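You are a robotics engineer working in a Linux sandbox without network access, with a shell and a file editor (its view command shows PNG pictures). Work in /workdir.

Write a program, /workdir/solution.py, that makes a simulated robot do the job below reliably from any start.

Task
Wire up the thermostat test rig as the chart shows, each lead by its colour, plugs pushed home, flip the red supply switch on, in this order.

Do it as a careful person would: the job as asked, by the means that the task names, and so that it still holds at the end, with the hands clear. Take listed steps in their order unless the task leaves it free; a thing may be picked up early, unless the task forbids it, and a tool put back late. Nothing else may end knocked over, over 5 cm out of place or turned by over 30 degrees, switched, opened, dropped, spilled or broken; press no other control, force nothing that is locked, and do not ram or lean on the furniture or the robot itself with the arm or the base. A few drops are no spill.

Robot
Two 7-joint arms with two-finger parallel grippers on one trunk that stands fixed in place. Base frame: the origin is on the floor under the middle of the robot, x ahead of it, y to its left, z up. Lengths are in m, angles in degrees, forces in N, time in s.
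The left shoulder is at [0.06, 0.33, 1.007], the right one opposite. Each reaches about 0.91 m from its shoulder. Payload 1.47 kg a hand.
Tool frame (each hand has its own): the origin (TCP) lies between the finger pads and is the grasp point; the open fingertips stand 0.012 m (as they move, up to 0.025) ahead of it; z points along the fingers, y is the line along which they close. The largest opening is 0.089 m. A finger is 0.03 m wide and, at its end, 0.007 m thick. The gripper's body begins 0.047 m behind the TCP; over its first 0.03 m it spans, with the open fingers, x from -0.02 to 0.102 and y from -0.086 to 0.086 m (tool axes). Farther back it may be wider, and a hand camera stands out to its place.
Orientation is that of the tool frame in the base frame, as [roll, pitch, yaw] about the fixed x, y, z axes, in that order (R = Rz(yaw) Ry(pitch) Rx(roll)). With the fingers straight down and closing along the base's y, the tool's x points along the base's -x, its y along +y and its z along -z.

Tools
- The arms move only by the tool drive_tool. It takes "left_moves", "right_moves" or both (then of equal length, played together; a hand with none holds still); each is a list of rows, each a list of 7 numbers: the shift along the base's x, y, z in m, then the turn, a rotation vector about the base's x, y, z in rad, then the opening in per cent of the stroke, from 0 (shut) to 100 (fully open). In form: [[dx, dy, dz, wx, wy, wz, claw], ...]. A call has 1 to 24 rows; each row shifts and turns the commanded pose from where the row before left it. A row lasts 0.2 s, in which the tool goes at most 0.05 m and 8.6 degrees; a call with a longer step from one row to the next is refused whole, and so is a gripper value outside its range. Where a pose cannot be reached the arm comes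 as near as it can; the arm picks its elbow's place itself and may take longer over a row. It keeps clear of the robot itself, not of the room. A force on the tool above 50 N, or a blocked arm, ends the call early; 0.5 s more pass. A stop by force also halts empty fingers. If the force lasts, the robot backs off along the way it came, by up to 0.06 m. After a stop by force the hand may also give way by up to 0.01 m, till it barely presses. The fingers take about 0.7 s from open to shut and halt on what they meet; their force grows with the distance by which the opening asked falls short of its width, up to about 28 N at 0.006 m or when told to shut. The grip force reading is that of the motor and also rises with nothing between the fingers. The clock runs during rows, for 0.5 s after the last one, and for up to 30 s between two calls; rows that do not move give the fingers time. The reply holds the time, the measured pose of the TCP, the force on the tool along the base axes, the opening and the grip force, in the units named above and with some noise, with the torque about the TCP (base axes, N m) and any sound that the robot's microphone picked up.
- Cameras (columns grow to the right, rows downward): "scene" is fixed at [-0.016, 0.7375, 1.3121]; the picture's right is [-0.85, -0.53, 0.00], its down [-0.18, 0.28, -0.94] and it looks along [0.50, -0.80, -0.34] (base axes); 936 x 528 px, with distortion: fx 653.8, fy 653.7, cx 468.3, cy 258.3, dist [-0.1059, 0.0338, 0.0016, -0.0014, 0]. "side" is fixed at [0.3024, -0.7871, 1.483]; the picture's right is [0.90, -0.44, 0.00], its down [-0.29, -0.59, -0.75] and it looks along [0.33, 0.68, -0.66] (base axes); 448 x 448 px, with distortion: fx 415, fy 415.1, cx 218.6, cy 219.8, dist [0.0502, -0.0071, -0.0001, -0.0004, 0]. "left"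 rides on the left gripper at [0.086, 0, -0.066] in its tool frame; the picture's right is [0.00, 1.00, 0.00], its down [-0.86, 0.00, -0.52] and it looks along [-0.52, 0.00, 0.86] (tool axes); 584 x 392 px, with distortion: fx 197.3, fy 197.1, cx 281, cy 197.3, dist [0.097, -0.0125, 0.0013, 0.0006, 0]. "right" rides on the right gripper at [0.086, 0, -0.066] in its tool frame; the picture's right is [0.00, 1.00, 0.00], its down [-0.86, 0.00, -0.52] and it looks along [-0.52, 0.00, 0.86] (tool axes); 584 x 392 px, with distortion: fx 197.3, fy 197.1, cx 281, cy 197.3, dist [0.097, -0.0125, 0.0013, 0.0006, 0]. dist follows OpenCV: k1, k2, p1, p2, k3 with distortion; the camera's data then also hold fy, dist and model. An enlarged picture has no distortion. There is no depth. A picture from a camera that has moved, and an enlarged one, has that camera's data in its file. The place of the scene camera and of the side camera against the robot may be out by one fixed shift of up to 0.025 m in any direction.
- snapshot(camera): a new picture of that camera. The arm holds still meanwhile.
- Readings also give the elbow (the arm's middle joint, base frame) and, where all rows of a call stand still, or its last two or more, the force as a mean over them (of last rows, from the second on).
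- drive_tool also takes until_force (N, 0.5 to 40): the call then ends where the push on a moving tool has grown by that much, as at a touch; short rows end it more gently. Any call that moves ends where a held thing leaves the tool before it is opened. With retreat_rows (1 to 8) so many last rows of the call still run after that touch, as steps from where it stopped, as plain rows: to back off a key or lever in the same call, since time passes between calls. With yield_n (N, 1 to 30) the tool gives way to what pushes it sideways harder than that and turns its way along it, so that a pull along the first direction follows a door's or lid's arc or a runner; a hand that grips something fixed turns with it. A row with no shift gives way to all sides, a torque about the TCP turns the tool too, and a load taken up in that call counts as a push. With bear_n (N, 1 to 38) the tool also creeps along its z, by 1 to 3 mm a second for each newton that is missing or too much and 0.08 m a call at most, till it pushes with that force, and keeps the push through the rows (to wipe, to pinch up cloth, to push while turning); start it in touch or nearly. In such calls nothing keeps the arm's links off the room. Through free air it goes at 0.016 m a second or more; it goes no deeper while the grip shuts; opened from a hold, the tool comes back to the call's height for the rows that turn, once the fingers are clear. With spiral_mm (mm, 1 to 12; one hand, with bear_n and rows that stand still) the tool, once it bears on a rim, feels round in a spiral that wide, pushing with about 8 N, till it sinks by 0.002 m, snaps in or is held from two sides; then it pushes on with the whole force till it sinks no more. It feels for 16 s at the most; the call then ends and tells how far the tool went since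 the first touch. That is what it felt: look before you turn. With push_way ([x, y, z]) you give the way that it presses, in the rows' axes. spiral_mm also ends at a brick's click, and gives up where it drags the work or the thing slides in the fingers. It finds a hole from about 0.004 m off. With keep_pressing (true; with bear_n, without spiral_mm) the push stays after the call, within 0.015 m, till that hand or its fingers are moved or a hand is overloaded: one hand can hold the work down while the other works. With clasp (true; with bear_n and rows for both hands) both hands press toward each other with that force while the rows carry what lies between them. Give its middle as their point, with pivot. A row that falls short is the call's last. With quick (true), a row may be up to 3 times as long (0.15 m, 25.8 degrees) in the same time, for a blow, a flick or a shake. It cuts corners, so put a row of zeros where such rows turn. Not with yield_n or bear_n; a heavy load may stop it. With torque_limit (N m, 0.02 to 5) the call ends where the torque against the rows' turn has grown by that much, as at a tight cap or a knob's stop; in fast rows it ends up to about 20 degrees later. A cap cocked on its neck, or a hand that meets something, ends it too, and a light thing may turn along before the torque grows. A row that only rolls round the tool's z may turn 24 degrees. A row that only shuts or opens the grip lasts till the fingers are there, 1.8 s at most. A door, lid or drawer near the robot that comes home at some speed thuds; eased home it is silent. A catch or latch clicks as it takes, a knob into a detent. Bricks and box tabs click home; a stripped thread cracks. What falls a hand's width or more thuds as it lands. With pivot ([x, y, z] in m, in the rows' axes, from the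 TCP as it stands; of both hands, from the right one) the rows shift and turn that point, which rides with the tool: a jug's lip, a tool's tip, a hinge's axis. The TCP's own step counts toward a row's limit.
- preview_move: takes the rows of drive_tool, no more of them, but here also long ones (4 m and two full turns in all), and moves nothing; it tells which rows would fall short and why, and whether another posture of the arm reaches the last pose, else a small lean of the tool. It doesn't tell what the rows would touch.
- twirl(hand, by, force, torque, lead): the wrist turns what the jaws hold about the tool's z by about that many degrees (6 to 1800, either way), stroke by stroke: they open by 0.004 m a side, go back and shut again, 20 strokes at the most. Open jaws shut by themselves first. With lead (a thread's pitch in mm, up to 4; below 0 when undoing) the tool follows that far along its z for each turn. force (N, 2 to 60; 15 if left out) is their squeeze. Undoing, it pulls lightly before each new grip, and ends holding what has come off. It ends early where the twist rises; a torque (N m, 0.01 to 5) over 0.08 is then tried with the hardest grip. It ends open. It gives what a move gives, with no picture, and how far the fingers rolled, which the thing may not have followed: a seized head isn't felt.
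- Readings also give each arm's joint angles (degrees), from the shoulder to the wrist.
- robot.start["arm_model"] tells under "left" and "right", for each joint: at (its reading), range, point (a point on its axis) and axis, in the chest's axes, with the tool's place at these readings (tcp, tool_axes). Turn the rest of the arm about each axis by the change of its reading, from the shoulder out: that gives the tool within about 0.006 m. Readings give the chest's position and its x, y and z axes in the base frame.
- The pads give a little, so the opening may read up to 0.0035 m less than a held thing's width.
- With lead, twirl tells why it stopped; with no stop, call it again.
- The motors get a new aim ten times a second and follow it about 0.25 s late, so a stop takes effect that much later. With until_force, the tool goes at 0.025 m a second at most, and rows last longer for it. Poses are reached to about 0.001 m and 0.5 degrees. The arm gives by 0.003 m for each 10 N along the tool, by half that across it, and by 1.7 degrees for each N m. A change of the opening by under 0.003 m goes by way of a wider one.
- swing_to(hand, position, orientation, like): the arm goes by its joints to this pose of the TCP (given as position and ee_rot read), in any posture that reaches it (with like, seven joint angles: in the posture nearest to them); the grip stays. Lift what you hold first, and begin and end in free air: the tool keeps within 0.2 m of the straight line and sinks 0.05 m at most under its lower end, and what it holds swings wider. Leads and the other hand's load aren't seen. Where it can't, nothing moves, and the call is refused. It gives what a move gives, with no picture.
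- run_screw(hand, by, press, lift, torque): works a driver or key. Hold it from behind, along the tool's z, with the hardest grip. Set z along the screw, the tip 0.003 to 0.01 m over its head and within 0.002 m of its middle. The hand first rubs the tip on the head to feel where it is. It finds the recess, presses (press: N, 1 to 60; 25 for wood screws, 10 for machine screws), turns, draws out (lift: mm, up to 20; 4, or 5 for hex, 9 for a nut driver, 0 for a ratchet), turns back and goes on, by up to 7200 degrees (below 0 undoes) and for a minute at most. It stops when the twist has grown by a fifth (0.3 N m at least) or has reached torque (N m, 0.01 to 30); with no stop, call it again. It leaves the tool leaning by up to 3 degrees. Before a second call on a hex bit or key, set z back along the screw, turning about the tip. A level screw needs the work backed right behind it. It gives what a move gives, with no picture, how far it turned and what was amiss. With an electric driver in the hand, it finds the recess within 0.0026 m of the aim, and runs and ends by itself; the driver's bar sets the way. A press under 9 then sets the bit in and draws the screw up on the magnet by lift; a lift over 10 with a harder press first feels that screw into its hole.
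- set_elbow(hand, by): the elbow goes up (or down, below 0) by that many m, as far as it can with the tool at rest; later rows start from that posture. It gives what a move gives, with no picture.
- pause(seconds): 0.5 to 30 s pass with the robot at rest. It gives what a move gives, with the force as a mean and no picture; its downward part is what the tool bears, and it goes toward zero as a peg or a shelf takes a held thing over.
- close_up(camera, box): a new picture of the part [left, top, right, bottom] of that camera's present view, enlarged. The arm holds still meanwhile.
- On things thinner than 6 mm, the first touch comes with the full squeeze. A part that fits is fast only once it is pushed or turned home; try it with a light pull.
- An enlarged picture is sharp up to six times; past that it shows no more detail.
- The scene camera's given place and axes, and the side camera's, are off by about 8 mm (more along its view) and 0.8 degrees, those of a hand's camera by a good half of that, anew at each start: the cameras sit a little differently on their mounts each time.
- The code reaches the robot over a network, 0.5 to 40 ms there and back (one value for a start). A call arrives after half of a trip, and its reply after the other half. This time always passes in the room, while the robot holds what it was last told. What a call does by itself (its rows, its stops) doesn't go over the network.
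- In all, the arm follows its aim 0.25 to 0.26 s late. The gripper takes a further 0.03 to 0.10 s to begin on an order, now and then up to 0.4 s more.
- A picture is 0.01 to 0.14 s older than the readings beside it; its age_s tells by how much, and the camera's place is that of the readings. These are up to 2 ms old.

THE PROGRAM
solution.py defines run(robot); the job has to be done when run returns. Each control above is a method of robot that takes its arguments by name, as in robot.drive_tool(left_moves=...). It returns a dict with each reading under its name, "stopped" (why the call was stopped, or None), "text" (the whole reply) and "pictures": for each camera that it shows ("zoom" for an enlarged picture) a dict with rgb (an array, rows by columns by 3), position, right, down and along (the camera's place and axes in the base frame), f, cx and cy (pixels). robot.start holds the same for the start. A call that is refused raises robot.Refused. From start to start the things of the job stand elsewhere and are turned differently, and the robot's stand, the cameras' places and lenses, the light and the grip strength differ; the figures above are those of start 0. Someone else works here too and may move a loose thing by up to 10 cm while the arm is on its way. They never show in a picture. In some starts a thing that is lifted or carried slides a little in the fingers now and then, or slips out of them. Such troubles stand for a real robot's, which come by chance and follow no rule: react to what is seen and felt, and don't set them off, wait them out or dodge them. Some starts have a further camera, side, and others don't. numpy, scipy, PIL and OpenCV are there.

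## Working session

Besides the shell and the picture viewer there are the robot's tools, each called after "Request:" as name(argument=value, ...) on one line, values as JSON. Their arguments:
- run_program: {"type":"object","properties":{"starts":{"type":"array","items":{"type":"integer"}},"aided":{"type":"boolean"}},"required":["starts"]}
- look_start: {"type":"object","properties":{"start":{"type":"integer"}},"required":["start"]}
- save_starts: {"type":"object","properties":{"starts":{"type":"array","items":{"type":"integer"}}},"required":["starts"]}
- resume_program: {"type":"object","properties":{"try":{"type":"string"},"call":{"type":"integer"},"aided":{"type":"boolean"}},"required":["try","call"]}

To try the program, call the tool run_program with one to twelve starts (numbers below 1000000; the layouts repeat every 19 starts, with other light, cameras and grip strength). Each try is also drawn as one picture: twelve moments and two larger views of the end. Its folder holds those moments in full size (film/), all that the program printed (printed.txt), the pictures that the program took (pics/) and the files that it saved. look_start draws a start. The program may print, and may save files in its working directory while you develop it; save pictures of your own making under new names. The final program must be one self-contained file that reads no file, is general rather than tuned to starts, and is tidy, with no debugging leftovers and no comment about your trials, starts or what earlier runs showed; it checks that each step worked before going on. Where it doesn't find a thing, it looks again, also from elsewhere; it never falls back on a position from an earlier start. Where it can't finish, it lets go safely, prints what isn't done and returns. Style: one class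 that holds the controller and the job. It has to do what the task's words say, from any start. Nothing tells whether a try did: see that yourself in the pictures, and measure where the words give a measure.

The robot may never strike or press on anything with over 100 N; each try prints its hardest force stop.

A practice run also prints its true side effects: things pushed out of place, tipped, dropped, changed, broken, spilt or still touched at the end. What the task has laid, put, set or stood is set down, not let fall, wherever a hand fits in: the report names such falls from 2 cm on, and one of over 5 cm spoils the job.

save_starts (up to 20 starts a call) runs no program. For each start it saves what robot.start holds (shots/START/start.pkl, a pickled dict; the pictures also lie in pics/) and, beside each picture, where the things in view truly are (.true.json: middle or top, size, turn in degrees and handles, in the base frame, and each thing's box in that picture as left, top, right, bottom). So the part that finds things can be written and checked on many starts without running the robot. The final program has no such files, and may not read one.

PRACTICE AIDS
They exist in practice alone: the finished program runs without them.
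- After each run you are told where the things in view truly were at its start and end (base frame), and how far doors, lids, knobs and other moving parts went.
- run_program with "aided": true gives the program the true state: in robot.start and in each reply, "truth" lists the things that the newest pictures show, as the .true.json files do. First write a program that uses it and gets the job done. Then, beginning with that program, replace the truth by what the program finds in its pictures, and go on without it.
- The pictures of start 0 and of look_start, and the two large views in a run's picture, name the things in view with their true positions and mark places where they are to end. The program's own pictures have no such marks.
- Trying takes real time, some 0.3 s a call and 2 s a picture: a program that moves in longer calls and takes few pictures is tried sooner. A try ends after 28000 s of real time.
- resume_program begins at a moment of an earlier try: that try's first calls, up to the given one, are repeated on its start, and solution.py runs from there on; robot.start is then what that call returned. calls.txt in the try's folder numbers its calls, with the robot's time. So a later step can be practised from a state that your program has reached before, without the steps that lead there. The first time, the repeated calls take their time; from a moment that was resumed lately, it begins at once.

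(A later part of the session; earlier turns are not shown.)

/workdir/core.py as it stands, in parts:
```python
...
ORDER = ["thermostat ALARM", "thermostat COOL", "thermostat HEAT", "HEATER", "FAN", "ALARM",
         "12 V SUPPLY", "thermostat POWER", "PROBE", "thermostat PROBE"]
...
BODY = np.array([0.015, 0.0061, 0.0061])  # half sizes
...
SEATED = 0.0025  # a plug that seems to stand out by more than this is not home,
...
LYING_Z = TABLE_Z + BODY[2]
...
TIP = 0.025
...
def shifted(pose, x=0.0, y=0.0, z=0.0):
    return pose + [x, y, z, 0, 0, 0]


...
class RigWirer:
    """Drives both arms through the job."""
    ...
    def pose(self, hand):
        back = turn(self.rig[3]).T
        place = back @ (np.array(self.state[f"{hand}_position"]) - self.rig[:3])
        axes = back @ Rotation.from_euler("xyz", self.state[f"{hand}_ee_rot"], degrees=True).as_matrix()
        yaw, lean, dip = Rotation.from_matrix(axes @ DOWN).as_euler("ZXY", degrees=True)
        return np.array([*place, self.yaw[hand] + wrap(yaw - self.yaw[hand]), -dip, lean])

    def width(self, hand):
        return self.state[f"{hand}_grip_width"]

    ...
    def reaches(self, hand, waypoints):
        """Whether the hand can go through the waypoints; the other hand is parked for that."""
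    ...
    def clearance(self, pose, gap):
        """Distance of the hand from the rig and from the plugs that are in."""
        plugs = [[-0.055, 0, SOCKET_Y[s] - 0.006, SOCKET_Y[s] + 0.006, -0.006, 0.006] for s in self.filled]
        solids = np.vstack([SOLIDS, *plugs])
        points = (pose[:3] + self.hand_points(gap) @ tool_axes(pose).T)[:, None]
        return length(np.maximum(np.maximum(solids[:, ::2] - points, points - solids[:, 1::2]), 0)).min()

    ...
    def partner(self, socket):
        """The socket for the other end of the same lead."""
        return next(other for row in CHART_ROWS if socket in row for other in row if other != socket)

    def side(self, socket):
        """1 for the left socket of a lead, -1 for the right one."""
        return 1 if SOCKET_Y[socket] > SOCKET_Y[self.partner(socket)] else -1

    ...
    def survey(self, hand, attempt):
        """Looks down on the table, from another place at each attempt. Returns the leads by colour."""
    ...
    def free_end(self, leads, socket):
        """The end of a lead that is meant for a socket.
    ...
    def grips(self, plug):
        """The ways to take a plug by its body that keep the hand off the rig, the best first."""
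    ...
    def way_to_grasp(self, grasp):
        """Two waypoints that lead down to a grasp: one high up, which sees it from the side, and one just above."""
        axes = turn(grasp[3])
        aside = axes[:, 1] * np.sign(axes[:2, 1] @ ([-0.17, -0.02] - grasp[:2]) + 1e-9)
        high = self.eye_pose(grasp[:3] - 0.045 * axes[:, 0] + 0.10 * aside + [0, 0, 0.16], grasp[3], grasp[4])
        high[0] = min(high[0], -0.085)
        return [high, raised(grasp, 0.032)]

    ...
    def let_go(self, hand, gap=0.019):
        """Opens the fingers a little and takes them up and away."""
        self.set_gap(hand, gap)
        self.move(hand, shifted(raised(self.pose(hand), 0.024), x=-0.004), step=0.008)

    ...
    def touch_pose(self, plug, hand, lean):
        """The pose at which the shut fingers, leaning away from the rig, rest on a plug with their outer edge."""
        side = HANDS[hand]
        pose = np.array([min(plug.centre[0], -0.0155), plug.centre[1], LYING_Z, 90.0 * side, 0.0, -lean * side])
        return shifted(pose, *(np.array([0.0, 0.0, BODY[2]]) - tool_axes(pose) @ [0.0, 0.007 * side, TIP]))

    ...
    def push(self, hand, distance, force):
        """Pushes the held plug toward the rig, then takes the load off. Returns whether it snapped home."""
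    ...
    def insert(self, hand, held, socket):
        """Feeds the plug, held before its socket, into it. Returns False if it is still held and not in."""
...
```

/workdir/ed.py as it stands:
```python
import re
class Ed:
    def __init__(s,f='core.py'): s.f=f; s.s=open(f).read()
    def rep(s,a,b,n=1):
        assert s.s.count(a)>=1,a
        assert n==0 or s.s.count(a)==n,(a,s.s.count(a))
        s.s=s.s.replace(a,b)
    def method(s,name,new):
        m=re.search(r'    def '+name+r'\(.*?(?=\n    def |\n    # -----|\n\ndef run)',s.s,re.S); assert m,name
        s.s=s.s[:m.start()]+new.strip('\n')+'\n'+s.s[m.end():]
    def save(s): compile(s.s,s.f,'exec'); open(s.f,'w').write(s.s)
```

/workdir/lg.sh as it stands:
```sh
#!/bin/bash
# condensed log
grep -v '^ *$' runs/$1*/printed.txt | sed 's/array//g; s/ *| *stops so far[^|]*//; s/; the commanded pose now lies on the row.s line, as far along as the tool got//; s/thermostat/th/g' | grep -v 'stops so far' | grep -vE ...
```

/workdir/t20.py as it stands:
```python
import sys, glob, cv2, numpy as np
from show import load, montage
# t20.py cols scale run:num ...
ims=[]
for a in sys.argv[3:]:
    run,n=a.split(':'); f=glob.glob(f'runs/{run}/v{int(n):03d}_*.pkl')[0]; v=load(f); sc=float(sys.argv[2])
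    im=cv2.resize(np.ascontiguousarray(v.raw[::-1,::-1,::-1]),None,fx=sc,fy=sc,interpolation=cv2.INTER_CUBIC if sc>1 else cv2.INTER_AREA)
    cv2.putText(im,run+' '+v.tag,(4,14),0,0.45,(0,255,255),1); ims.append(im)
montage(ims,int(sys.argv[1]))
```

```bash
cd /workdir; X='mouth|chart|check_hold|_seating|closed True|push |FORCE|cable shift|stops so|is home|rig \[|shed|plan|_exam|grips|out of reach|lower'; for s in 81 95; do echo == $s; ./lg.sh 025_start$s "$X" 150 | grep -v 'survey v' | grep -v draws | head -44; done
```

```text
== 81
    end for th ALARM snare 0.0 [] plug (([-137.7,  229.3]), 1.38, 0.85)
[  80.7 s] taking the green plug for th ALARM with the left hand
    end for ALARM snare 0.0 [] plug (([ -19.1, -300.6]), 1.28, 0.97)
[ 132.3 s] no hand reaches the green plug
[ 140.8 s] sliding the green plug away from the rig with the right hand
    end for ALARM snare 0.0 [] plug (([ -39.2, -301.2]), 1.3, 0.81)
[ 176.8 s] taking the green plug for ALARM with the right hand
[ 188.8 s] laying the green plug down for a new grip
    end for th COOL snare 0.0 [] plug (([-193.9,  142.7]), 1.39, 0.86)
[ 216.2 s] taking the blue plug for th COOL with the left hand
    end for th HEAT snare 0.0 [] plug (([-249.9,  244.9]), 1.4, 0.99)
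[ 265.7 s] taking the orange plug for th HEAT with the left hand
    end for 12 V SUPPLY snare 0.0 [] plug (([-33.9, 260.1]), 1.36, 0.9)
[ 318.6 s] taking the red plug for 12 V SUPPLY with the left hand
[ 336.5 s] laying the red plug down for a new grip
    end for 12 V SUPPLY snare 0.0 [] plug (([-80.3, 245.4]), 1.37, 0.93)
[ 356.7 s] taking the red plug for 12 V SUPPLY with the left hand
    end for th POWER snare 0.162 [] plug (([ -99.1, -164.9]), 1.38, 0.93)
[ 410.0 s] drawing the red lead into the open with the left hand
    end for th POWER snare 0.0 [] plug (([-146.8,   74.1]), 1.38, 1.0)
[ 453.5 s] taking the red plug for th POWER with the right hand
    end for PROBE snare 0.0 [] plug (([-208.5,  255.1]), 1.34, 0.9)
[ 502.6 s] taking the white plug for PROBE with the left hand
    end for th PROBE snare 0.21 [] plug (([-210.5, -214.6]), 1.28, 0.53)
[ 572.4 s] drawing the white lead into the open with the left hand
    end for th PROBE snare 0.0 [] plug (([-161.3,    9. ]), 1.17, 0.92)
[ 623.8 s] drawing the white lead into the open with the left hand
    end for th PROBE snare 0.0 [] plug (([-208.9,   56.8]), 1.31, 0.64)
[ 658.9 s] taking the white plug for th PROBE with the right hand
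[ 704.8 s] pressing the plug in th PROBE home
    end for HEATER snare 0.0 [] plug (([-159.9, -221.7]), 1.37, 1.0)
[ 723.9 s] taking the orange plug for HEATER with the right hand
    end for FAN snare 0.0 [] plug (([ -93.5, -235.5]), 1.39, 1.0)
[ 769.9 s] taking the blue plug for FAN with the right hand
    end for ALARM snare 0.0 [] plug (([ -51.9, -351.2]), 1.38, 0.81)
[ 814.5 s] taking the green plug for ALARM with the right hand
      >> 909.7 switch_on heard: click
[ 913.1 s] the supply is switched on
RESULT home 10 switch True tries [1, 1, 1, 2, 2, 1, 4, 1, 1, 3] pics 113
== 95
    end for th ALARM snare 0.0 [] plug (([-88.2, 176.8]), 1.39, 0.79)
[  81.6 s] taking the green plug for th ALARM with the right hand
    end for th COOL snare 0.0 [] plug (([-59.3, 172.8]), 1.35, 1.0)
[ 149.4 s] taking the blue plug for th COOL with the right hand
    end for FAN snare 0.0 [] plug (([ -24.2, -343.9]), 1.35, 0.97)
[ 215.8 s] taking the blue plug for FAN with the right hand
[ 228.7 s] laying the blue plug down for a new grip
    end for th HEAT snare 0.0 [] plug (([-132.8,  251.9]), 1.39, 1.0)
[ 259.6 s] taking the orange plug for th HEAT with the right hand
    end for 12 V SUPPLY snare 0.0 [] plug (([-95.2, 248.2]), 1.39, 1.0)
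[ 322.4 s] taking the red plug for 12 V SUPPLY with the left hand
    end for th POWER snare 0.176 [] plug (([-129.3, -169.9]), 1.24, 1.0)
[ 379.9 s] drawing the red lead into the open with the right hand
    end for th POWER snare 0.0 [] plug (([-189.4,   77.3]), 1.33, 1.0)
[ 421.2 s] taking the red plug for th POWER with the right hand
    end for PROBE snare 0.0 [] plug (([-240.1,  158.2]), 1.32, 0.95)
[ 471.9 s] taking the white plug for PROBE with the left hand
    end for th PROBE snare 0.0 [] plug (([-234.6, -204. ]), 1.38, 0.88)
[ 526.4 s] taking the white plug for th PROBE with the right hand
    end for HEATER snare 0.0 [] plug (([-137.2, -179.4]), 1.39, 0.99)
[ 580.2 s] taking the orange plug for HEATER with the right hand
    end for FAN snare 0.0 [] plug (([ -76.8, -217.4]), 1.35, 1.0)
[ 624.5 s] taking the blue plug for FAN with the right hand
    end for ALARM snare 0.0 [] plug (([ -69.5, -254.9]), 1.39, 1.0)
[ 663.2 s] taking the green plug for ALARM with the right hand
[ 681.5 s] the fingers shut on 0.0 mm, which is not a plug alone
    end for ALARM snare 0.0 [] plug (([ -69.6, -228.7]), 0.87, 0.62)
[ 687.9 s] drawing the green lead into the open with the right hand
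    end for ALARM snare 0.0 [] plug (([ -55.1, -242. ]), 1.17, 0.77)
[ 708.2 s] taking the green plug for ALARM with the right hand
    end for ALARM snare 0.0 [] plug (([ -54.2, -242.8]), 1.13, 0.75)
[ 743.5 s] drawing the green lead into the open with the right hand
    end for ALARM snare 0.0 [] plug (([ -55.3, -242.6]), 1.12, 0.75)
[ 767.2 s] taking the green plug for ALARM with the right hand
[ 848.6 s] pressing the plug in FAN home
[ 859.4 s] the plug in FAN does not go home
      >> 862.1 replug heard: pop
[ 862.1 s] taking the plug over what is in its way
      >> 946.8 switch_on heard: click
[ 950.2 s] the supply is switched on
RESULT home 10 switch True tries [1, 1, 1, 1, 2, 1, 1, 1, 2, 5] pics 124
```

```bash
cd /workdir; ./lg.sh 027_start147 'mouth|chart' 190 | sed -n '/407.8 s/,/430.2 s/p'; ls runs/027_start147 | grep -E 'v0(4[89]|5[0-9])' | grep pkl | tr '\n' ' '
```

```text
[ 407.8 s] taking the green plug for ALARM with the right hand
     v053_examine green at [-214.5 -296.   -39.9] shift [-0.7 -0.6  0.2] turn [-3.1 -0.6 -0.8] rise -0.7 sup 0.88 0.86
      >> 423.9 close_on stopped in row 7 (right hand): FORCE
[ 423.9 s] something lies under the fingers
    closed False width 0.0176 off [0.3 0.  6.5] [ 0.   0.1 -0.3] F [-0.5, 0.7, 0.8] grip 0.1
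  survey v054 t=430.2 try 1: r L450 (-190,-297,-117) (-201,102,92); o L420 ; g L432 (-214,-297,-74); b L420 ; w L450 (-245,-289,-90) (-241,149,85)
    end for ALARM snare 0.0 [] plug (([-214.1, -296.9]), 1.39, 1.0)
    grips 14 least hindrance 0.13
    draws 24 [(([-226.7, -107.4]), 61, ([-129.4,   46.9]), -59, 1.8), (([-221.7,  -98.6]), 62, ([-129.4,   46.9]), -59, 1.9)]
[ 430.2 s] drawing the green lead into the open with the right hand
v048_check_hold.pkl v049_seating.pkl v050_survey.pkl v051_survey.pkl v052_examine.pkl v053_examine.pkl v054_survey.pkl v055_survey.pkl v056_onto_cable.pkl v057_released.pkl v058_survey.pkl v059_survey.pkl 
```

```bash
cd /workdir; python3 t20.py 2 0.8 027_start147:52 027_start147:53; ./lg.sh 027_start147 'mouth|chart' 220 | sed -n '/survey v050/,/407.8 s/p'
```

```text
  survey v050 t=407.8 try 0: r L450 (-201,103,89) (-190,-296,-114); o L438 ; g L444 (-214,-296,-71); b L438 ; w L450 (-241,149,82) (-245,-289,-86)
    end for ALARM snare 0.0 [] plug (([-213.7, -296.4]), 1.38, 1.0)
    grips 14 least hindrance 0.18
    plan to [ -40. -297.    0.] ('right', {'pitch': 11.0, 'gap': 0.018, 'lift': 0.001, 'lean': 0.0, 'nose': 0.004, 'hold': 0.556, 'hindrance': 1.107, 'firm': 1.0, 'cost': 1.573}, 'yaw', -71)
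[ 407.8 s] taking the green plug for ALARM with the right hand
```

View /workdir/view/a.png

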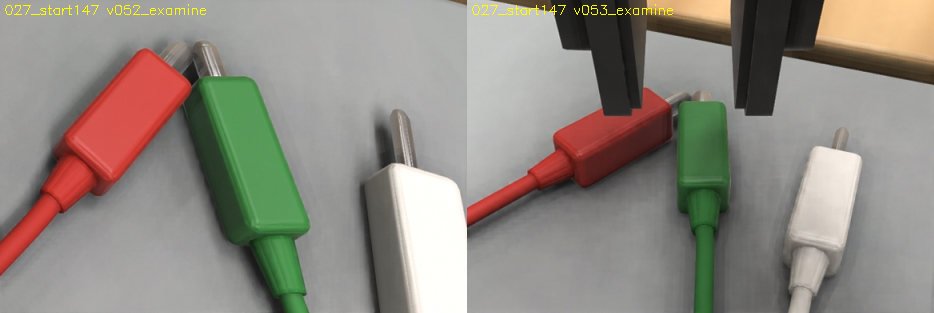

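```bash
cd /workdir; ./lg.sh 027_start128 'mouth|chart|_seating|check_hold|_exam|grips|push|shed' 170 | sed -n '/is home in 12 V/,/is home in th POWER/p' | cut -c1-150 | grep -v draws; ls runs/027_start128 | grep survey | awk 'NR%2' | tr '\n' ' '
```

```text
[ 495.1 s] the red plug is home in 12 V SUPPLY
  survey v062 t=502.7 try 0: r L456 (-144,-168,-111); o L270 ; g L444 ; b L438 ; w L450 (-246,-288,-87) (-241,151,83)
    end for th POWER snare 0.188 [] plug (([-144. , -167.9]), 1.39, 1.0)
[ 508.9 s] drawing the red lead into the open with the left hand
    cable shift [-22.6  -4.2]
    closed True width 0.0044 off [-0.3 -0.6  1.8] [-0.2  0.1  0.2] F [0.5, 0.3, 0.7] grip 27.8
      >> 522.9 lead_along stopped in row 6 (left hand): the held thing left the tool
      >> 525.1 lead_along stopped in row 6 (left hand): the held thing left the tool
[ 525.1 s] the lead is caught
    lower from [-98.6  54.2  -4.4] w 0.0044 F [0.3, -0.3, -0.3]
  survey v066 t=542.0 try 1: r L444 (-146,-164,-110); o L420 ; g L426 ; b L426 ; w L444 (-247,-288,-90) (-242,150,86)
    end for th POWER snare 0.18 [] plug (([-146.1, -163.7]), 1.4, 0.97)
[ 548.3 s] drawing the red lead into the open with the left hand
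    cable shift [-12.8  -4.2]
    closed True width 0.0042 off [ 1.7  0.1 -0.7] [ 0.1 -0.   0. ] F [-0.3, 0.4, 0.9] grip 28.1
      >> 561.5 lead_along stopped in row 10 (left hand): FORCE
      >> 564.1 lead_along stopped in row 6 (left hand): FORCE
[ 564.1 s] the lead is caught
    lower from [-94.6  23.7  -5.4] w 0.0036 F [-0.7, -0.8, -0.5]
  survey v070 t=583.2 try 2: r L468 (-150,-158,-119); o L414 ; g L450 ; b L444 ; w L450 (-241,151,82) (-246,-288,-86)
    end for th POWER snare 0.19 [] plug (([-150.4, -158.2]), 1.34, 0.99)
[ 589.9 s] drawing the red lead into the open with the left hand
    cable shift [-17.3  -2.4]
      >> 600.5 close_on stopped in row 8 (left hand): FORCE
[ 600.5 s] something lies under the fingers
    closed False width 0.0155 off [ 1.1 -0.5  6.1] [ 0.3 -0.3 -0. ] F [0.0, 0.0, 1.9] grip 0.1
  survey v075 t=625.0 try 3: r L462 (-151,-161,-111); o L426 ; g L444 ; b L438 ; w L456 (-241,151,85) (-246,-296,-89)
    end for th POWER snare 0.184 [] plug (([-150.7, -160.8]), 1.4, 1.0)
[ 625.0 s] drawing the red lead into the open with the left hand
    cable shift [-5.5  2.5]
      >> 639.4 close_on stopped in row 8 (left hand): FORCE
    closed True width 0.003 off [-0.6  0.5  3.5] [0.3 0.1 0.1] F [0.1, 0.2, -0.4] grip 28.1
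    lower from [-129.   186.9   20.6] w 0.003 F [-0.2, -1.3, -1.2]
  survey v079 t=664.6 try 4: r L450 (-93,-104,-84); o L426 ; g L444 ; b L438 ; w L450 (-241,150,83) (-246,-289,-87)
    end for th POWER snare 0.028 [] plug (([ -92.5, -103.6]), 1.1, 0.74)
[ 671.0 s] drawing the red lead into the open with the left hand
    cable shift [1.  0.1]
    closed True width 0.0039 off [0.4 1.2 0.8] [ 0.3 -0.  -0.3] F [-0.4, -0.1, -1.1] grip 27.9
    lower from [-165.8  205.1   19.9] w 0.0039 F [0.9, -1.5, 0.5]
  survey v083 t=705.8 try 5: r L432 (-104,-34,-52); o L420 ; g L426 ; b L426 ; w L450 (-247,-288,-90) (-242,150,87)
    end for th POWER snare 0.0 [] plug (([-104. ,  -33.8]), 1.36, 1.0)
    plan to [-40.  66.   0.] ('right', {'pitch': 5.0, 'gap': 0.018, 'lift': 0.005, 'lean': 0.0, 'nose': 0.004, 'hold': 0.372, 'hindrance': 2.803, 'fir
[ 705.8 s] taking the red plug for th POWER with the right hand
    closed True width 0.0122 off [-0.2  0.9  0.5] [-0.1  0.3 -0.2] F [0.0, 0.1, 0.8] grip 28.1
[ 763.9 s] the red plug is home in th POWER
v016_survey.pkl v022_survey.pkl v028_survey.pkl v034_survey.pkl v040_survey.pkl v044_survey.pkl v050_survey.pkl v056_survey.pkl v062_survey.pkl v066_survey.pkl v070_survey.pkl v073_survey.pkl v079_survey.pkl v083_survey.pkl v091_survey.pkl v097_survey.pkl 
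```

```bash
cd /workdir; python3 t20.py 2 0.8 027_start128:56 027_start128:57 027_start128:62 027_start128:63 027_start128:64 027_start128:68
```

```text
(no output)
```

View /workdir/view/a.png

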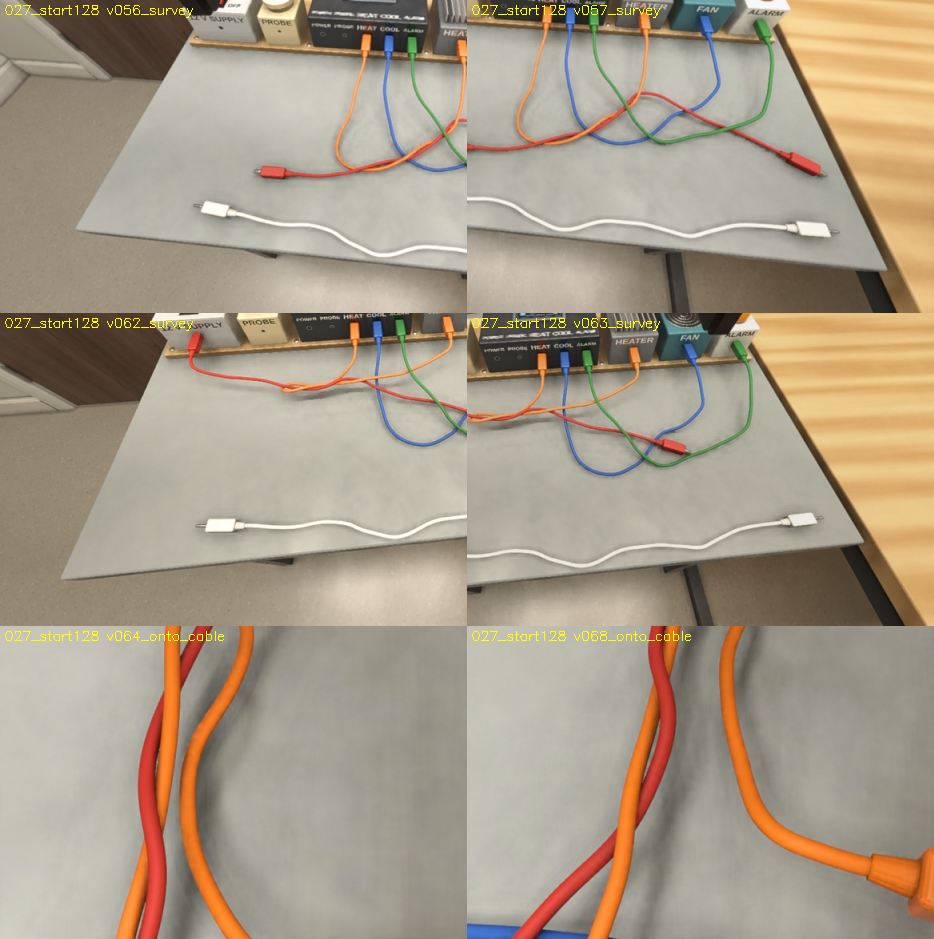

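```bash
cd /workdir; cat > e9.py <<'EOF'
from ed import Ed
e=Ed()
e.method('next_end', '''
    def next_end(self, socket):
        """The end that is meant for a socket, or first the loose end of another plugged lead.

        That is one that lies across it, or one too near the rig for a firm grip, whose cable more loops would cover.
        """
        leads = self.survey("left" if self.side(socket) > 0 else "right", self.tries[socket])
        end = self.free_end(leads, socket)
        loose = [self.free_end(leads, other) for other in ORDER
                 if other not in self.filled and self.partner(other) in self.filled and self.tries[other] < 5]
        across = [other for other in loose if other.socket in end.uppermost and not other.snare]
        cramped = [other for other in loose if other.plug and not any(grip.firm for grip in self.grips(other.plug))]
        return [*across, *cramped, end][0]
''')
e.rep('''        pinched = level & (np.abs(y) < grip.gap / 2 + 0.002)
        trodden = level & ~pinched & (np.abs(y) < grip.gap / 2 + np.where(z < TIP - 0.006, 0.0155, 0.008))
        grip.hindrance = (3 * pinched.sum() + 0.4 * trodden.sum()) / 60.0
''','''        blocking = level & (np.abs(y) < grip.gap / 2 + np.where(z < TIP - 0.006, 0.008, 0.002))
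        trodden = level & ~blocking & (np.abs(y) < grip.gap / 2 + np.where(z < TIP - 0.006, 0.0155, 0.008))
        grip.hindrance = (3 * blocking.sum() + 0.4 * trodden.sum()) / 60.0
''')
e.rep('''        pose = np.array([min(plug.centre[0], -0.0155), plug.centre[1], LYING_Z, 90.0 * side, 0.0, -lean * side])
''','''        pose = np.array([min(plug.centre[0] + 0.001, -0.0135), plug.centre[1], LYING_Z, 90.0 * side, 0.0, -lean * side])
''')
e.rep('''            way = [*self.way_to_grasp(touch), touch, shifted(touch, x=-0.025)]
            if min(self.clearance(touch, 0.0), self.clearance(way[1], 0.02)) > 0.002 and self.reaches(hand, way):
''','''            way = [*self.way_to_grasp(touch), touch, shifted(touch, x=-0.04)]
            if min(self.clearance(touch, 0.0), self.clearance(way[1], 0.02)) > 0.0012 and self.reaches(hand, way):
''')
e.rep('shifted(pose, x=-0.025), step=0.002, bear_n=3','shifted(pose, x=-0.04), step=0.002, bear_n=3')
e.rep('''        self.seat = {}  # socket''','''        self.pressed = set()  # sockets whose plug has been pressed once more since it went in
        self.seat = {}  # socket''')
e.rep('''        elif self.push(hand, standoff + 0.013, 22) or standoff < SEATED:
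            self.home.add(socket)
            self.let_go(hand)
        else:
''','''        elif self.push(hand, standoff + 0.013, 22) or standoff < SEATED or socket not in self.pressed:
            self.pressed.add(socket)
            self.home.add(socket)  # till the next look tells otherwise
            self.let_go(hand)
        else:
            self.pressed.discard(socket)
''')
e.save()
EOF
python3 e9.py; sed -n 745,756p core.py; python3 - <<'EOF'
import sys; sys.path.insert(0,'/workdir')
from core import *
class R: start={}
d=RigWirer(R())
for x in (-0.0131,-0.016,-0.019,-0.025):
  for y in (-0.304,-0.2,-0.14,0.2,0.13):
    p=Record(centre=np.array([x,y,LYING_Z]))
    print(x,y,[ (l,round(1e3*d.clearance(d.touch_pose(p,'right',l),0.0),1), round(1e3*d.clearance(d.way_to_grasp(d.touch_pose(p,'right',l))[1],0.02),1)) for l in (25,32,40)])
EOF
```

```text
        """
        eye, own = views[0].eye, maps[colour]
        sockets = [socket for socket in ORDER if socket in self.filled and self.colour[socket] == colour]
        boots = [Record(centre=at_height(eye, np.array([-0.045, SOCKET_Y[socket], 0.0]), LYING_Z), heading=0.0,
                        beyond=0.03) for socket in sockets]
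        fits = [self.fit_plug(guess, [views[int(guess.centre[1] < eye[1])]], [0.004, 0.004, 0.0007, 3, 2, 10])
                for guess in (self.spot_plugs(maps, colour) if len(sockets) < 2 else [])]
        plugs = [plug for plug in fits if plug.support > 0.3 and outside(plug.centre, TABLE) < 0.003
                 and all(length(plug.centre - boot.centre) > 0.025 for boot in boots)]
        plugs.sort(key=lambda plug: -plug.score - plug.support)
        lead = Record(colour=colour, sockets=sockets, plugs=[None, None], line=None, points=map_points(own > 0.5))
        if not boots + plugs:
-0.0131 -0.304 [(25, np.float64(0.0), np.float64(0.4)), (32, np.float64(0.0), np.float64(7.5)), (40, np.float64(1.5), np.float64(14.4))]
-0.0131 -0.2 [(25, np.float64(0.0), np.float64(0.4)), (32, np.float64(0.0), np.float64(7.5)), (40, np.float64(1.5), np.float64(14.4))]
-0.0131 -0.14 [(25, np.float64(0.0), np.float64(0.0)), (32, np.float64(0.0), np.float64(7.5)), (40, np.float64(1.5), np.float64(14.4))]
-0.0131 0.2 [(25, np.float64(0.0), np.float64(0.1)), (32, np.float64(0.0), np.float64(7.5)), (40, np.float64(1.5), np.float64(14.4))]
-0.0131 0.13 [(25, np.float64(0.0), np.float64(0.4)), (32, np.float64(0.0), np.float64(7.5)), (40, np.float64(1.5), np.float64(14.4))]
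-0.016 -0.304 [(25, np.float64(0.0), np.float64(1.9)), (32, np.float64(0.5), np.float64(9.0)), (40, np.float64(3.0), np.float64(15.9))]
-0.016 -0.2 [(25, np.float64(0.0), np.float64(1.9)), (32, np.float64(0.5), np.float64(9.0)), (40, np.float64(3.0), np.float64(15.9))]
-0.016 -0.14 [(25, np.float64(0.0), np.float64(0.4)), (32, np.float64(0.5), np.float64(9.0)), (40, np.float64(3.0), np.float64(15.9))]
-0.016 0.2 [(25, np.float64(0.0), np.float64(1.4)), (32, np.float64(0.5), np.float64(9.0)), (40, np.float64(3.0), np.float64(15.9))]
-0.016 0.13 [(25, np.float64(0.0), np.float64(1.9)), (32, np.float64(0.5), np.float64(9.0)), (40, np.float64(3.0), np.float64(15.9))]
-0.019 -0.304 [(25, np.float64(0.0), np.float64(4.9)), (32, np.float64(3.5), np.float64(12.0)), (40, np.float64(6.0), np.float64(18.9))]
-0.019 -0.2 [(25, np.float64(0.0), np.float64(4.9)), (32, np.float64(3.5), np.float64(12.0)), (40, np.float64(6.0), np.float64(18.9))]
-0.019 -0.14 [(25, np.float64(0.0), np.float64(3.4)), (32, np.float64(3.5), np.float64(12.0)), (40, np.float64(6.0), np.float64(18.9))]
-0.019 0.2 [(25, np.float64(0.0), np.float64(4.4)), (32, np.float64(3.5), np.float64(12.0)), (40, np.float64(6.0), np.float64(18.9))]
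-0.019 0.13 [(25, np.float64(0.0), np.float64(4.9)), (32, np.float64(3.5), np.float64(12.0)), (40, np.float64(6.0), np.float64(18.9))]
-0.025 -0.304 [(25, np.float64(3.5), np.float64(10.9)), (32, np.float64(9.2), np.float64(18.0)), (40, np.float64(11.1), np.float64(24.9))]
-0.025 -0.2 [(25, np.float64(3.5), np.float64(10.6)), (32, np.float64(9.2), np.float64(18.0)), (40, np.float64(11.1), np.float64(24.9))]
-0.025 -0.14 [(25, np.float64(2.0), np.float64(9.2)), (32, np.float64(9.2), np.float64(18.0)), (40, np.float64(11.1), np.float64(24.9))]
-0.025 0.2 [(25, np.float64(3.3), np.float64(10.4)), (32, np.float64(9.2), np.float64(18.0)), (40, np.float64(11.1), np.float64(24.9))]
-0.025 0.13 [(25, np.float64(3.5), np.float64(10.9)), (32, np.float64(9.2), np.float64(18.0)), (40, np.float64(11.1), np.float64(24.9))]
```

```bash
cd /workdir; ./lg.sh 027_start147 'mouth|chart' 170 | sed -n '/is home in th PROBE/,$p' | head -40; grep -h '_seating' runs/02[257]*/printed.txt | awk '{gsub(/[\[\]]/," "); print $4}' | python3 -c "
import sys,numpy as np
x=np.array([float(l) for l in sys.stdin]); print(len(x)); h,e=np.histogram(x,np.arange(-22,-12,0.5)); print(dict(zip(e.tolist(),h.tolist())))"
```

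```text
[ 922.6 s] the white plug is home in th PROBE
     v106_seating red at [-15.2 222.3  -0. ] shift [-0.2 -0.7 -0. ] turn [-1.3  0.1  1.5] rise -0.1 sup 1.00 1.00
     v107_seating white at [-14.8 132.1   0. ] shift [0.2 0.1 0. ] turn [-0.6  0.   0.1] rise -0.0 sup 1.00 1.00
     v108_seating orange at [-14.6   0.6  -0. ] shift [ 0.4  0.6 -0. ] turn [-1.5  0.1 -1.1] rise -0.1 sup 1.00 1.00
     v109_seating red at [-14.5  65.8   0. ] shift [ 0.5 -0.2  0. ] turn [-1.9  0.1  0.9] rise -0.1 sup 1.00 1.00
     v110_seating white at [-14.8  33.1   0. ] shift [0.2 0.1 0. ] turn [-2.3  0.  -0.5] rise -0.0 sup 1.00 1.00
     v111_seating blue at [-14.1 -32.9  -0. ] shift [ 0.9  0.1 -0. ] turn [-0.2  0.   0. ] rise -0.0 sup 1.00 1.00
     v112_seating green at [-14.4 -65.4  -0. ] shift [ 0.6  0.6 -0. ] turn [ 0.6  0.1 -1.5] rise -0.1 sup 1.00 1.00
     v113_seating orange at [ -18.9 -134.7    0.1] shift [-3.9  2.3  0.1] turn [ 2.   0.1 -4.6] rise -0.2 sup 1.00 1.00
[ 957.7 s] pressing the plug in HEATER home
    closed True width 0.0125 off [ 0.4 -0.8  1.3] [ 0.2 -0.2  0.1] F [-0.2, 1.2, 0.0] grip 27.7
      >> 968.6 push stopped in row 12 (right hand): FORCE
    push False went [ 4.1 -0.1 -0.4] F [-1.7, 0.5, 2.8] w 0.0125 j [ -12.   32.   19.  105.  -18.   38. -159.]
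[ 968.6 s] the plug in HEATER does not go home
      >> 971.3 replug heard: pop
[ 971.3 s] taking the plug over what is in its way
     v114_check_hold orange at [ -41.1 -137.    -0.6] shift [-0.5  0.3 -0.9] turn [-0.4  1.3  0. ] rise -1.4 sup 0.99 1.00
      >> 996.6 push heard: snap | stopped in row 17 (right hand): FORCE
    push True went [13.3 -0.4  0.2] F [-0.6, -0.2, 0.4] w 0.0125 j [ -14.   32.   21.  105.  -19.   37. -163.]
     v115_seating orange at [ -14.3 -137.    -0. ] shift [ 0.7  0.  -0. ] turn [-0.2  0.1  0.1] rise -0.1 sup 1.00 1.00
     v116_seating blue at [ -14.3 -219.9    0. ] shift [0.7 0.1 0. ] turn [-1.5  0.   0.2] rise -0.0 sup 1.00 1.00
     v117_seating green at [ -14.5 -296.7   -0. ] shift [ 0.5  0.3 -0. ] turn [ 0.7  0.1 -0.3] rise -0.1 sup 0.99 0.94
     v118_seating red at [-15.2 221.7   0. ] shift [-0.2 -1.3  0. ] turn [0.7 0.1 3. ] rise -0.1 sup 0.99 0.94
     v119_seating white at [-15.1 132.2   0. ] shift [-0.1  0.2  0. ] turn [-0.7  0.   0. ] rise -0.0 sup 1.00 1.00
     v120_seating orange at [-14.9   0.6  -0. ] shift [ 0.1  0.6 -0. ] turn [-1.3  0.1 -0.8] rise -0.1 sup 1.00 1.00
     v121_seating red at [-14.1  65.9  -0. ] shift [ 0.9 -0.1 -0. ] turn [-2.8  0.   0.9] rise -0.0 sup 1.00 1.00
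     v122_seating white at [-14.5  32.9   0. ] shift [ 0.5 -0.1  0. ] turn [0.1 0.  0. ] rise -0.0 sup 1.00 1.00
     v123_seating blue at [-14.1 -32.9  -0. ] shift [ 0.9  0.1 -0. ] turn [-0.5  0.   0. ] rise -0.0 sup 1.00 1.00
     v124_seating green at [-14.  -65.4  -0. ] shift [ 1.   0.6 -0. ] turn [ 0.7  0.1 -1.4] rise -0.1 sup 1.00 1.00
     v125_seating orange at [ -14.4 -137.    -0. ] shift [ 0.6 -0.  -0. ] turn [-0.9  0.1  0.1] rise -0.1 sup 1.00 1.00
     v126_seating blue at [ -14.2 -219.9    0. ] shift [0.8 0.1 0. ] turn [-1.2  0.   0.3] rise -0.0 sup 1.00 1.00
     v127_seating green at [ -14.5 -296.7   -0. ] shift [ 0.5  0.3 -0. ] turn [ 0.1  0.1 -0.2] rise -0.1 sup 0.97 0.88
      >> 1063.9 switch_on heard: click
[1067.5 s] the supply is switched on
RESULT home 10 switch True tries [1, 1, 1, 1, 2, 3, 1, 5, 1, 1] pics 128
775
{-22.0: 0, -21.5: 0, -21.0: 0, -20.5: 0, -20.0: 0, -19.5: 3, -19.0: 1, -18.5: 0, -18.0: 25, -17.5: 7, -17.0: 1, -16.5: 4, -16.0: 22, -15.5: 94, -15.0: 296, -14.5: 265, -14.0: 53, -13.5: 4, -13.0: 0}
```

```bash
cd /workdir; python3 - <<'EOF'
import glob,re
for f in sorted(glob.glob('runs/02[257]*/printed.txt')):
    L=open(f).read().splitlines()
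    for i,l in enumerate(L):
        if '_seating' in l:
            x=float(l.replace('[',' ').replace(']',' ').split()[3])
            if x<-16.4:
                nxt=' '.join(m.strip()[:46] for m in L[i+1:i+8] if m.strip().startswith('push') or 'does not go' in m)[:110]
                prev=[m.strip()[:10] for m in L[max(i-3,0):i] if m.strip().startswith('push')]
                after=[m.replace('[',' ').replace(']',' ').split()[3] for m in L[i+1:i+16] if '_seating' in m][:2]
                print(f[5:17],l.split()[1],x,prev,'|',nxt,after)
EOF
```

```text
022_start66/ white -17.1 [] |  ['-15.', '-13.4']
022_start71/ white -18.0 ['push False', 'push False'] | push False went [ 0.4 -0.1  0.3] F [-2.5, -1.3 ['-18.', '-17.6']
022_start71/ white -18.0 ['push False'] | push False went [ 0.4 -0.1  0.3] F [-2.5, -1.3 ['-17.6', '-17.6']
022_start71/ white -17.6 ['push False'] | push False went [0.7 0.2 0.4] F [-3.2, 1.4, 1. ['-17.6', '-17.7']
022_start71/ white -17.6 ['push False'] | push False went [0.7 0.2 0.4] F [-3.2, 1.4, 1. ['-17.7', '-17.9']
022_start71/ white -17.7 ['push False'] | push False went [ 0.4  0.2 -0.6] F [-2.6, 1.0, ['-17.9', '-17.5']
022_start71/ white -17.9 ['push False'] | push False went [ 0.4  0.2 -0.6] F [-2.6, 1.0, ['-17.5', '-17.8']
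022_start71/ white -17.5 ['push False'] | push False went [0.3 0.2 0.2] F [-3.6, -1.5, 1 ['-17.8', '-17.8']
022_start71/ white -17.8 ['push False'] | push False went [0.3 0.2 0.2] F [-3.6, -1.5, 1 ['-17.8', '-17.9']
022_start71/ white -17.8 ['push False'] | push False went [0.7 0.6 0.1] F [-2.9, -0.3, 2 ['-17.9', '-18.']
022_start71/ white -17.9 ['push False'] | push False went [0.7 0.6 0.1] F [-2.9, -0.3, 2 ['-18.', '-17.8']
022_start71/ white -18.0 ['push False'] | push False went [0.3 0.2 0.3] F [-2.4, -1.9, 2 ['-17.8', '-17.5']
022_start71/ white -17.8 ['push False'] | push False went [0.3 0.2 0.3] F [-2.4, -1.9, 2 ['-17.5', '-17.8']
022_start71/ white -17.5 ['push False'] | push False went [0.5 0.2 0.3] F [-1.8, 0.0, -0 ['-17.8', '-17.4']
022_start71/ white -17.8 ['push False'] | push False went [0.5 0.2 0.3] F [-1.8, 0.0, -0 ['-17.4']
022_start71/ white -17.4 ['push False'] |  ['-14.8']
022_start71/ white -17.9 ['push True '] | push False went [0.5 0.4 0.3] F [-1.2, -1.1, 0 ['-17.9', '-18.']
022_start71/ white -17.9 ['push False'] | push False went [0.5 0.2 0.3] F [-3.5, 0.2, 0. ['-18.', '-17.5']
022_start71/ white -18.0 ['push False'] | push False went [0.5 0.2 0.3] F [-3.5, 0.2, 0. ['-17.5', '-18.']
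022_start71/ white -17.5 ['push False'] | push False went [0.2 0.3 0.3] F [-1.0, -1.7, 0 ['-18.', '-17.6']
022_start71/ white -18.0 ['push False'] | push False went [0.2 0.3 0.3] F [-1.0, -1.7, 0 ['-17.6', '-18.']
022_start71/ white -17.6 ['push False'] | push False went [0.8 0.6 0.3] F [-2.1, -0.6, 0 ['-18.', '-17.6']
022_start71/ white -18.0 ['push False'] | push False went [0.8 0.6 0.3] F [-2.1, -0.6, 0 ['-17.6', '-17.9']
022_start71/ white -17.6 ['push False'] | push False went [0.5 0.5 0.1] F [-1.7, -1.1, 0 ['-17.9', '-17.4']
022_start71/ white -17.9 ['push False'] | push False went [0.5 0.5 0.1] F [-1.7, -1.1, 0 ['-17.4', '-17.6']
022_start71/ white -17.4 ['push False'] | push False went [0.5 0.4 0. ] F [-2.4, 0.7, 0. ['-17.6', '-17.7']
022_start71/ white -17.6 ['push False'] | push False went [0.5 0.4 0. ] F [-2.4, 0.7, 0. ['-17.7', '-17.7']
022_start71/ white -17.7 ['push False'] | push False went [0.4 0.3 0.4] F [-3.6, -0.4, 0 ['-17.7', '-17.7']
022_start71/ white -17.7 ['push False'] | push False went [0.4 0.3 0.4] F [-3.6, -0.4, 0 ['-17.7', '-17.7']
022_start71/ white -17.7 ['push False'] | push False went [0.4 0.4 0.2] F [-1.6, 0.3, 0. ['-17.7', '-17.5']
022_start71/ white -17.7 ['push False'] | push False went [0.4 0.4 0.2] F [-1.6, 0.3, 0. ['-17.5']
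022_start71/ white -17.5 ['push False'] |  []
025_start81/ white -19.2 ['push False', 'push False'] | push True went [ 4.5 -0.   0.1] F [-2.5, -0.2, ['-19.2', '-14.9']
025_start81/ white -19.2 ['push False'] | push True went [ 4.5 -0.   0.1] F [-2.5, -0.2, ['-14.9']
025_start95/ blue -19.1 [] | push False went [ 4.4 -0.2  0.5] F [-2.5, 2.0, [ 859.4 s] the plug in FAN does not go home ['-14.4', '-14.2']
027_start128 orange -16.7 [] | push False went [ 2.1 -0.1  0.4] F [-3.9, 0.8, ['-14.4', '-14.2']
027_start147 orange -18.9 [] | push False went [ 4.1 -0.1 -0.4] F [-1.7, 0.5, [ 968.6 s] the plug in HEATER does not go home ['-14.3', '-14.3']
```

```bash
cd /workdir; cat > e10.py <<'EOF'
from ed import Ed
e=Ed()
e.rep('''        self.pressed = set()  # sockets whose plug has been pressed once more since it went in
''','')
e.rep('''        standoff = -BODY[0] - plug.centre[0]
        if self.width(hand) < 0.009:
            self.let_go(hand)
        elif self.push(hand, standoff + 0.013, 22) or standoff < SEATED or socket not in self.pressed:
            self.pressed.add(socket)
            self.home.add(socket)  # till the next look tells otherwise
            self.let_go(hand)
        else:
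            self.pressed.discard(socket)
''','''        standoff, start = -BODY[0] - plug.centre[0], self.pose(hand)[0]
        if self.width(hand) < 0.009:
            self.let_go(hand)
        elif self.push(hand, standoff + 0.013, 22) or standoff - (self.pose(hand)[0] - start) < SEATED - 0.0006:
            self.home.add(socket)
            self.let_go(hand)
        else:
''')
e.rep('SEATED = 0.0025','SEATED = 0.0022')
e.save()
EOF
python3 e10.py; cp core.py core_v9.py; cat core.py devtail.py > solution.py; python3 -c "import solution"
```

```text
(no output)
```

Request:
run_program(starts=[119,114,39,60,42,44,45,46,48,51])

```text
start 119: the program ran to its end; ended at 884 s after 581 calls; force stops 0; side effects: none; picture: runs/028_start119/film.png
truly, at the start (base frame, m): red lead middle [0.51, -0.099, 0.744]; red plug middle [0.546, 0.117, 0.746], turned 86.0 degrees; red plug middle [0.486, -0.314, 0.747], turned 99.0 degrees; white lead middle [0.355, -0.109, 0.744]; white plug middle [0.371, 0.112, 0.746], turned -2.0 degrees; white plug middle [0.361, -0.33, 0.746], turned 159.0 degrees; orange lead middle [0.364, -0.114, 0.743]; orange plug middle [0.33, 0.1, 0.746], turned 126.0 degrees; orange plug middle [0.41, -0.328, 0.746], turned 132.0 degrees; blue lead middle [0.459, -0.205, 0.743]; blue plug middle [0.385, -0.002, 0.746], turned 119.0 degrees; blue plug middle [0.487, -0.422, 0.746], turned 115.0 degrees; green lead middle [0.489, -0.129, 0.743]; green plug middle [0.442, 0.085, 0.746], turned 125.0 degrees; green plug middle [0.54, -0.343, 0.746], turned 74.0 degrees; red supply switch middle [0.609, 0.078, 0.825], turned to -12.0 degrees (shut -12.0, open 12.0)
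truly, at the end (base frame, m): red lead middle [0.466, 0.02, 0.76]; red plug middle [0.565, 0.078, 0.786], turned -89.0 degrees; red plug middle [0.565, -0.079, 0.786], turned 43.0 degrees; white lead middle [0.458, -0.069, 0.764]; white plug middle [0.567, -0.013, 0.786], turned -90.0 degrees; white plug middle [0.568, -0.112, 0.786], turned -97.0 degrees; orange lead middle [0.455, -0.203, 0.764]; orange plug middle [0.565, -0.145, 0.786], turned -149.0 degrees; orange plug middle [0.565, -0.282, 0.786], turned 6.0 degrees; blue lead middle [0.458, -0.272, 0.762]; blue plug middle [0.565, -0.178, 0.786], turned 98.0 degrees; blue plug middle [0.565, -0.365, 0.786], turned 23.0 degrees; green lead middle [0.471, -0.317, 0.763]; green plug middle [0.565, -0.211, 0.786], turned 97.0 degrees; green plug middle [0.565, -0.442, 0.786], turned -95.0 degrees; red supply switch middle [0.611, 0.078, 0.825], turned to 12.0 degrees (shut -12.0, open 12.0)
truly, parts that move: red supply switch turns from -12 (shut) to 12 (open) degrees: -12 at the start, -12 to 12 on the way, 12 at the end
                                                                                                                                                                                                                                                                                                                                                                                                                                                                                                                                                                                                                                                                                                                                                                                                                                                                                                                                                                                                                                                                                                                                                                                                                                                                                                                                               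                                                                                                                                                                                                                                                                                                                                                                                                                                                                                                                                                                                                                                                                                                                                                                                                                                                                                                                                                                                                                                                                                                                                                                           
RESULT home 10 switch True tries [1, 1, 1, 1, 1, 4, 3, 2, 1, 1] pics 112

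start 114: the program ran to its end; ended at 1089 s after 710 calls; force stops 0; side effects: none; picture: runs/028_start114/film.png
truly, at the start (base frame, m): red lead middle [0.625, -0.165, 0.743]; red plug middle [0.634, 0.055, 0.746], turned 93.0 degrees; red plug middle [0.616, -0.386, 0.746], turned 111.0 degrees; white lead middle [0.491, -0.255, 0.743]; white plug middle [0.489, -0.033, 0.746], turned 104.0 degrees; white plug middle [0.491, -0.477, 0.746], turned 96.0 degrees; orange lead middle [0.585, -0.162, 0.743]; orange plug middle [0.596, 0.058, 0.746], turned 123.0 degrees; orange plug middle [0.573, -0.382, 0.746], turned 107.0 degrees; blue lead middle [0.676, -0.241, 0.743]; blue plug middle [0.67, -0.021, 0.746], turned 117.0 degrees; blue plug middle [0.682, -0.461, 0.746], turned 116.0 degrees; green lead middle [0.643, -0.237, 0.743]; green plug middle [0.641, -0.017, 0.746], turned 110.0 degrees; green plug middle [0.644, -0.457, 0.746], turned 99.0 degrees; red supply switch middle [0.759, 0.028, 0.825], turned to -12.0 degrees (shut -12.0, open 12.0)
truly, at the end (base frame, m): red lead middle [0.604, -0.051, 0.764]; red plug middle [0.715, 0.028, 0.786], turned -175.0 degrees; red plug middle [0.715, -0.129, 0.786], turned -165.0 degrees; white lead middle [0.601, -0.109, 0.763]; white plug middle [0.717, -0.063, 0.786], turned -148.0 degrees; white plug middle [0.717, -0.162, 0.786], turned -8.0 degrees; orange lead middle [0.631, -0.32, 0.774]; orange plug middle [0.715, -0.195, 0.786], turned 149.0 degrees; orange plug middle [0.715, -0.332, 0.786], turned -91.0 degrees; blue lead middle [0.621, -0.301, 0.758]; blue plug middle [0.715, -0.228, 0.786], turned -99.0 degrees; blue plug middle [0.715, -0.415, 0.786],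 turned -31.0 degrees; green lead middle [0.63, -0.368, 0.788]; green plug middle [0.715, -0.261, 0.786], turned 133.0 degrees; green plug middle [0.715, -0.492, 0.786], turned -90.0 degrees; red supply switch middle [0.761, 0.028, 0.825], turned to 12.0 degrees (shut -12.0, open 12.0)
truly, parts that move: red supply switch turns from -12 (shut) to 12 (open) degrees: -12 at the start, -12 to 12 on the way, 12 at the end
                                                                                                                                                                                                                                                                                                                                                                                                                                                                                                                                                                                                                                                                                                                                                                                                                                                                                                                                                                                                                                                                                                                                                                                                                                                                                                                                                                                                                                                                                                                                                                                                                                                                                                                                                                                                                                                                                                                                                                                                                                                     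                                                                                                                                                                                                                                                                                                                                                                                                                                                                     
RESULT home 10 switch True tries [1, 1, 1, 1, 6, 4, 1, 1, 1, 1] pics 132

start 39: the program ran to its end; ended at 837 s after 561 calls; force stops 0; side effects: none; picture: runs/028_start39/film.png
truly, at the start (base frame, m): red lead middle [0.529, -0.069, 0.743]; red plug middle [0.531, 0.15, 0.746], turned 104.0 degrees; red plug middle [0.535, -0.287, 0.746], turned 115.0 degrees; white lead middle [0.432, -0.064, 0.744]; white plug middle [0.432, 0.158, 0.746], turned 83.0 degrees; white plug middle [0.41, -0.284, 0.746], turned 78.0 degrees; orange lead middle [0.578, -0.073, 0.743]; orange plug middle [0.564, 0.146, 0.746], turned 129.0 degrees; orange plug middle [0.587, -0.293, 0.746], turned 115.0 degrees; blue lead middle [0.525, -0.179, 0.744]; blue plug middle [0.56, 0.034, 0.746], turned 9.0 degrees; blue plug middle [0.475, -0.391, 0.746], turned 134.0 degrees; green lead middle [0.413, -0.136, 0.743]; green plug middle [0.472, 0.076, 0.746], turned 123.0 degrees; green plug middle [0.381, -0.352, 0.746], turned 83.0 degrees; red supply switch middle [0.659, 0.128, 0.825], turned to -12.0 degrees (shut -12.0, open 12.0)
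truly, at the end (base frame, m): red lead middle [0.513, 0.073, 0.76]; red plug middle [0.615, 0.128, 0.786], turned -152.0 degrees; red plug middle [0.615, -0.029, 0.785], turned 90.0 degrees; white lead middle [0.502, -0.01, 0.763]; white plug middle [0.617, 0.037, 0.786], turned -156.0 degrees; white plug middle [0.617, -0.062, 0.786], turned -59.0 degrees; orange lead middle [0.509, -0.15, 0.762]; orange plug middle [0.615, -0.095, 0.786], turned 129.0 degrees; orange plug middle [0.615, -0.232, 0.786], turned 38.0 degrees; blue lead middle [0.509, -0.225, 0.762]; blue plug middle [0.615, -0.128, 0.786], turned -160.0 degrees; blue plug middle [0.615, -0.315, 0.786], turned 173.0 degrees; green lead middle [0.514, -0.263, 0.766]; green plug middle [0.615, -0.161, 0.786], turned -83.0 degrees; green plug middle [0.615, -0.391, 0.786], turned 60.0 degrees; red supply switch middle [0.661, 0.128, 0.825], turned to 12.0 degrees (shut -12.0, open 12.0)
truly, parts that move: red supply switch turns from -12 (shut) to 12 (open) degrees: -12 at the start, -12 to 12 on the way, 12 at the end
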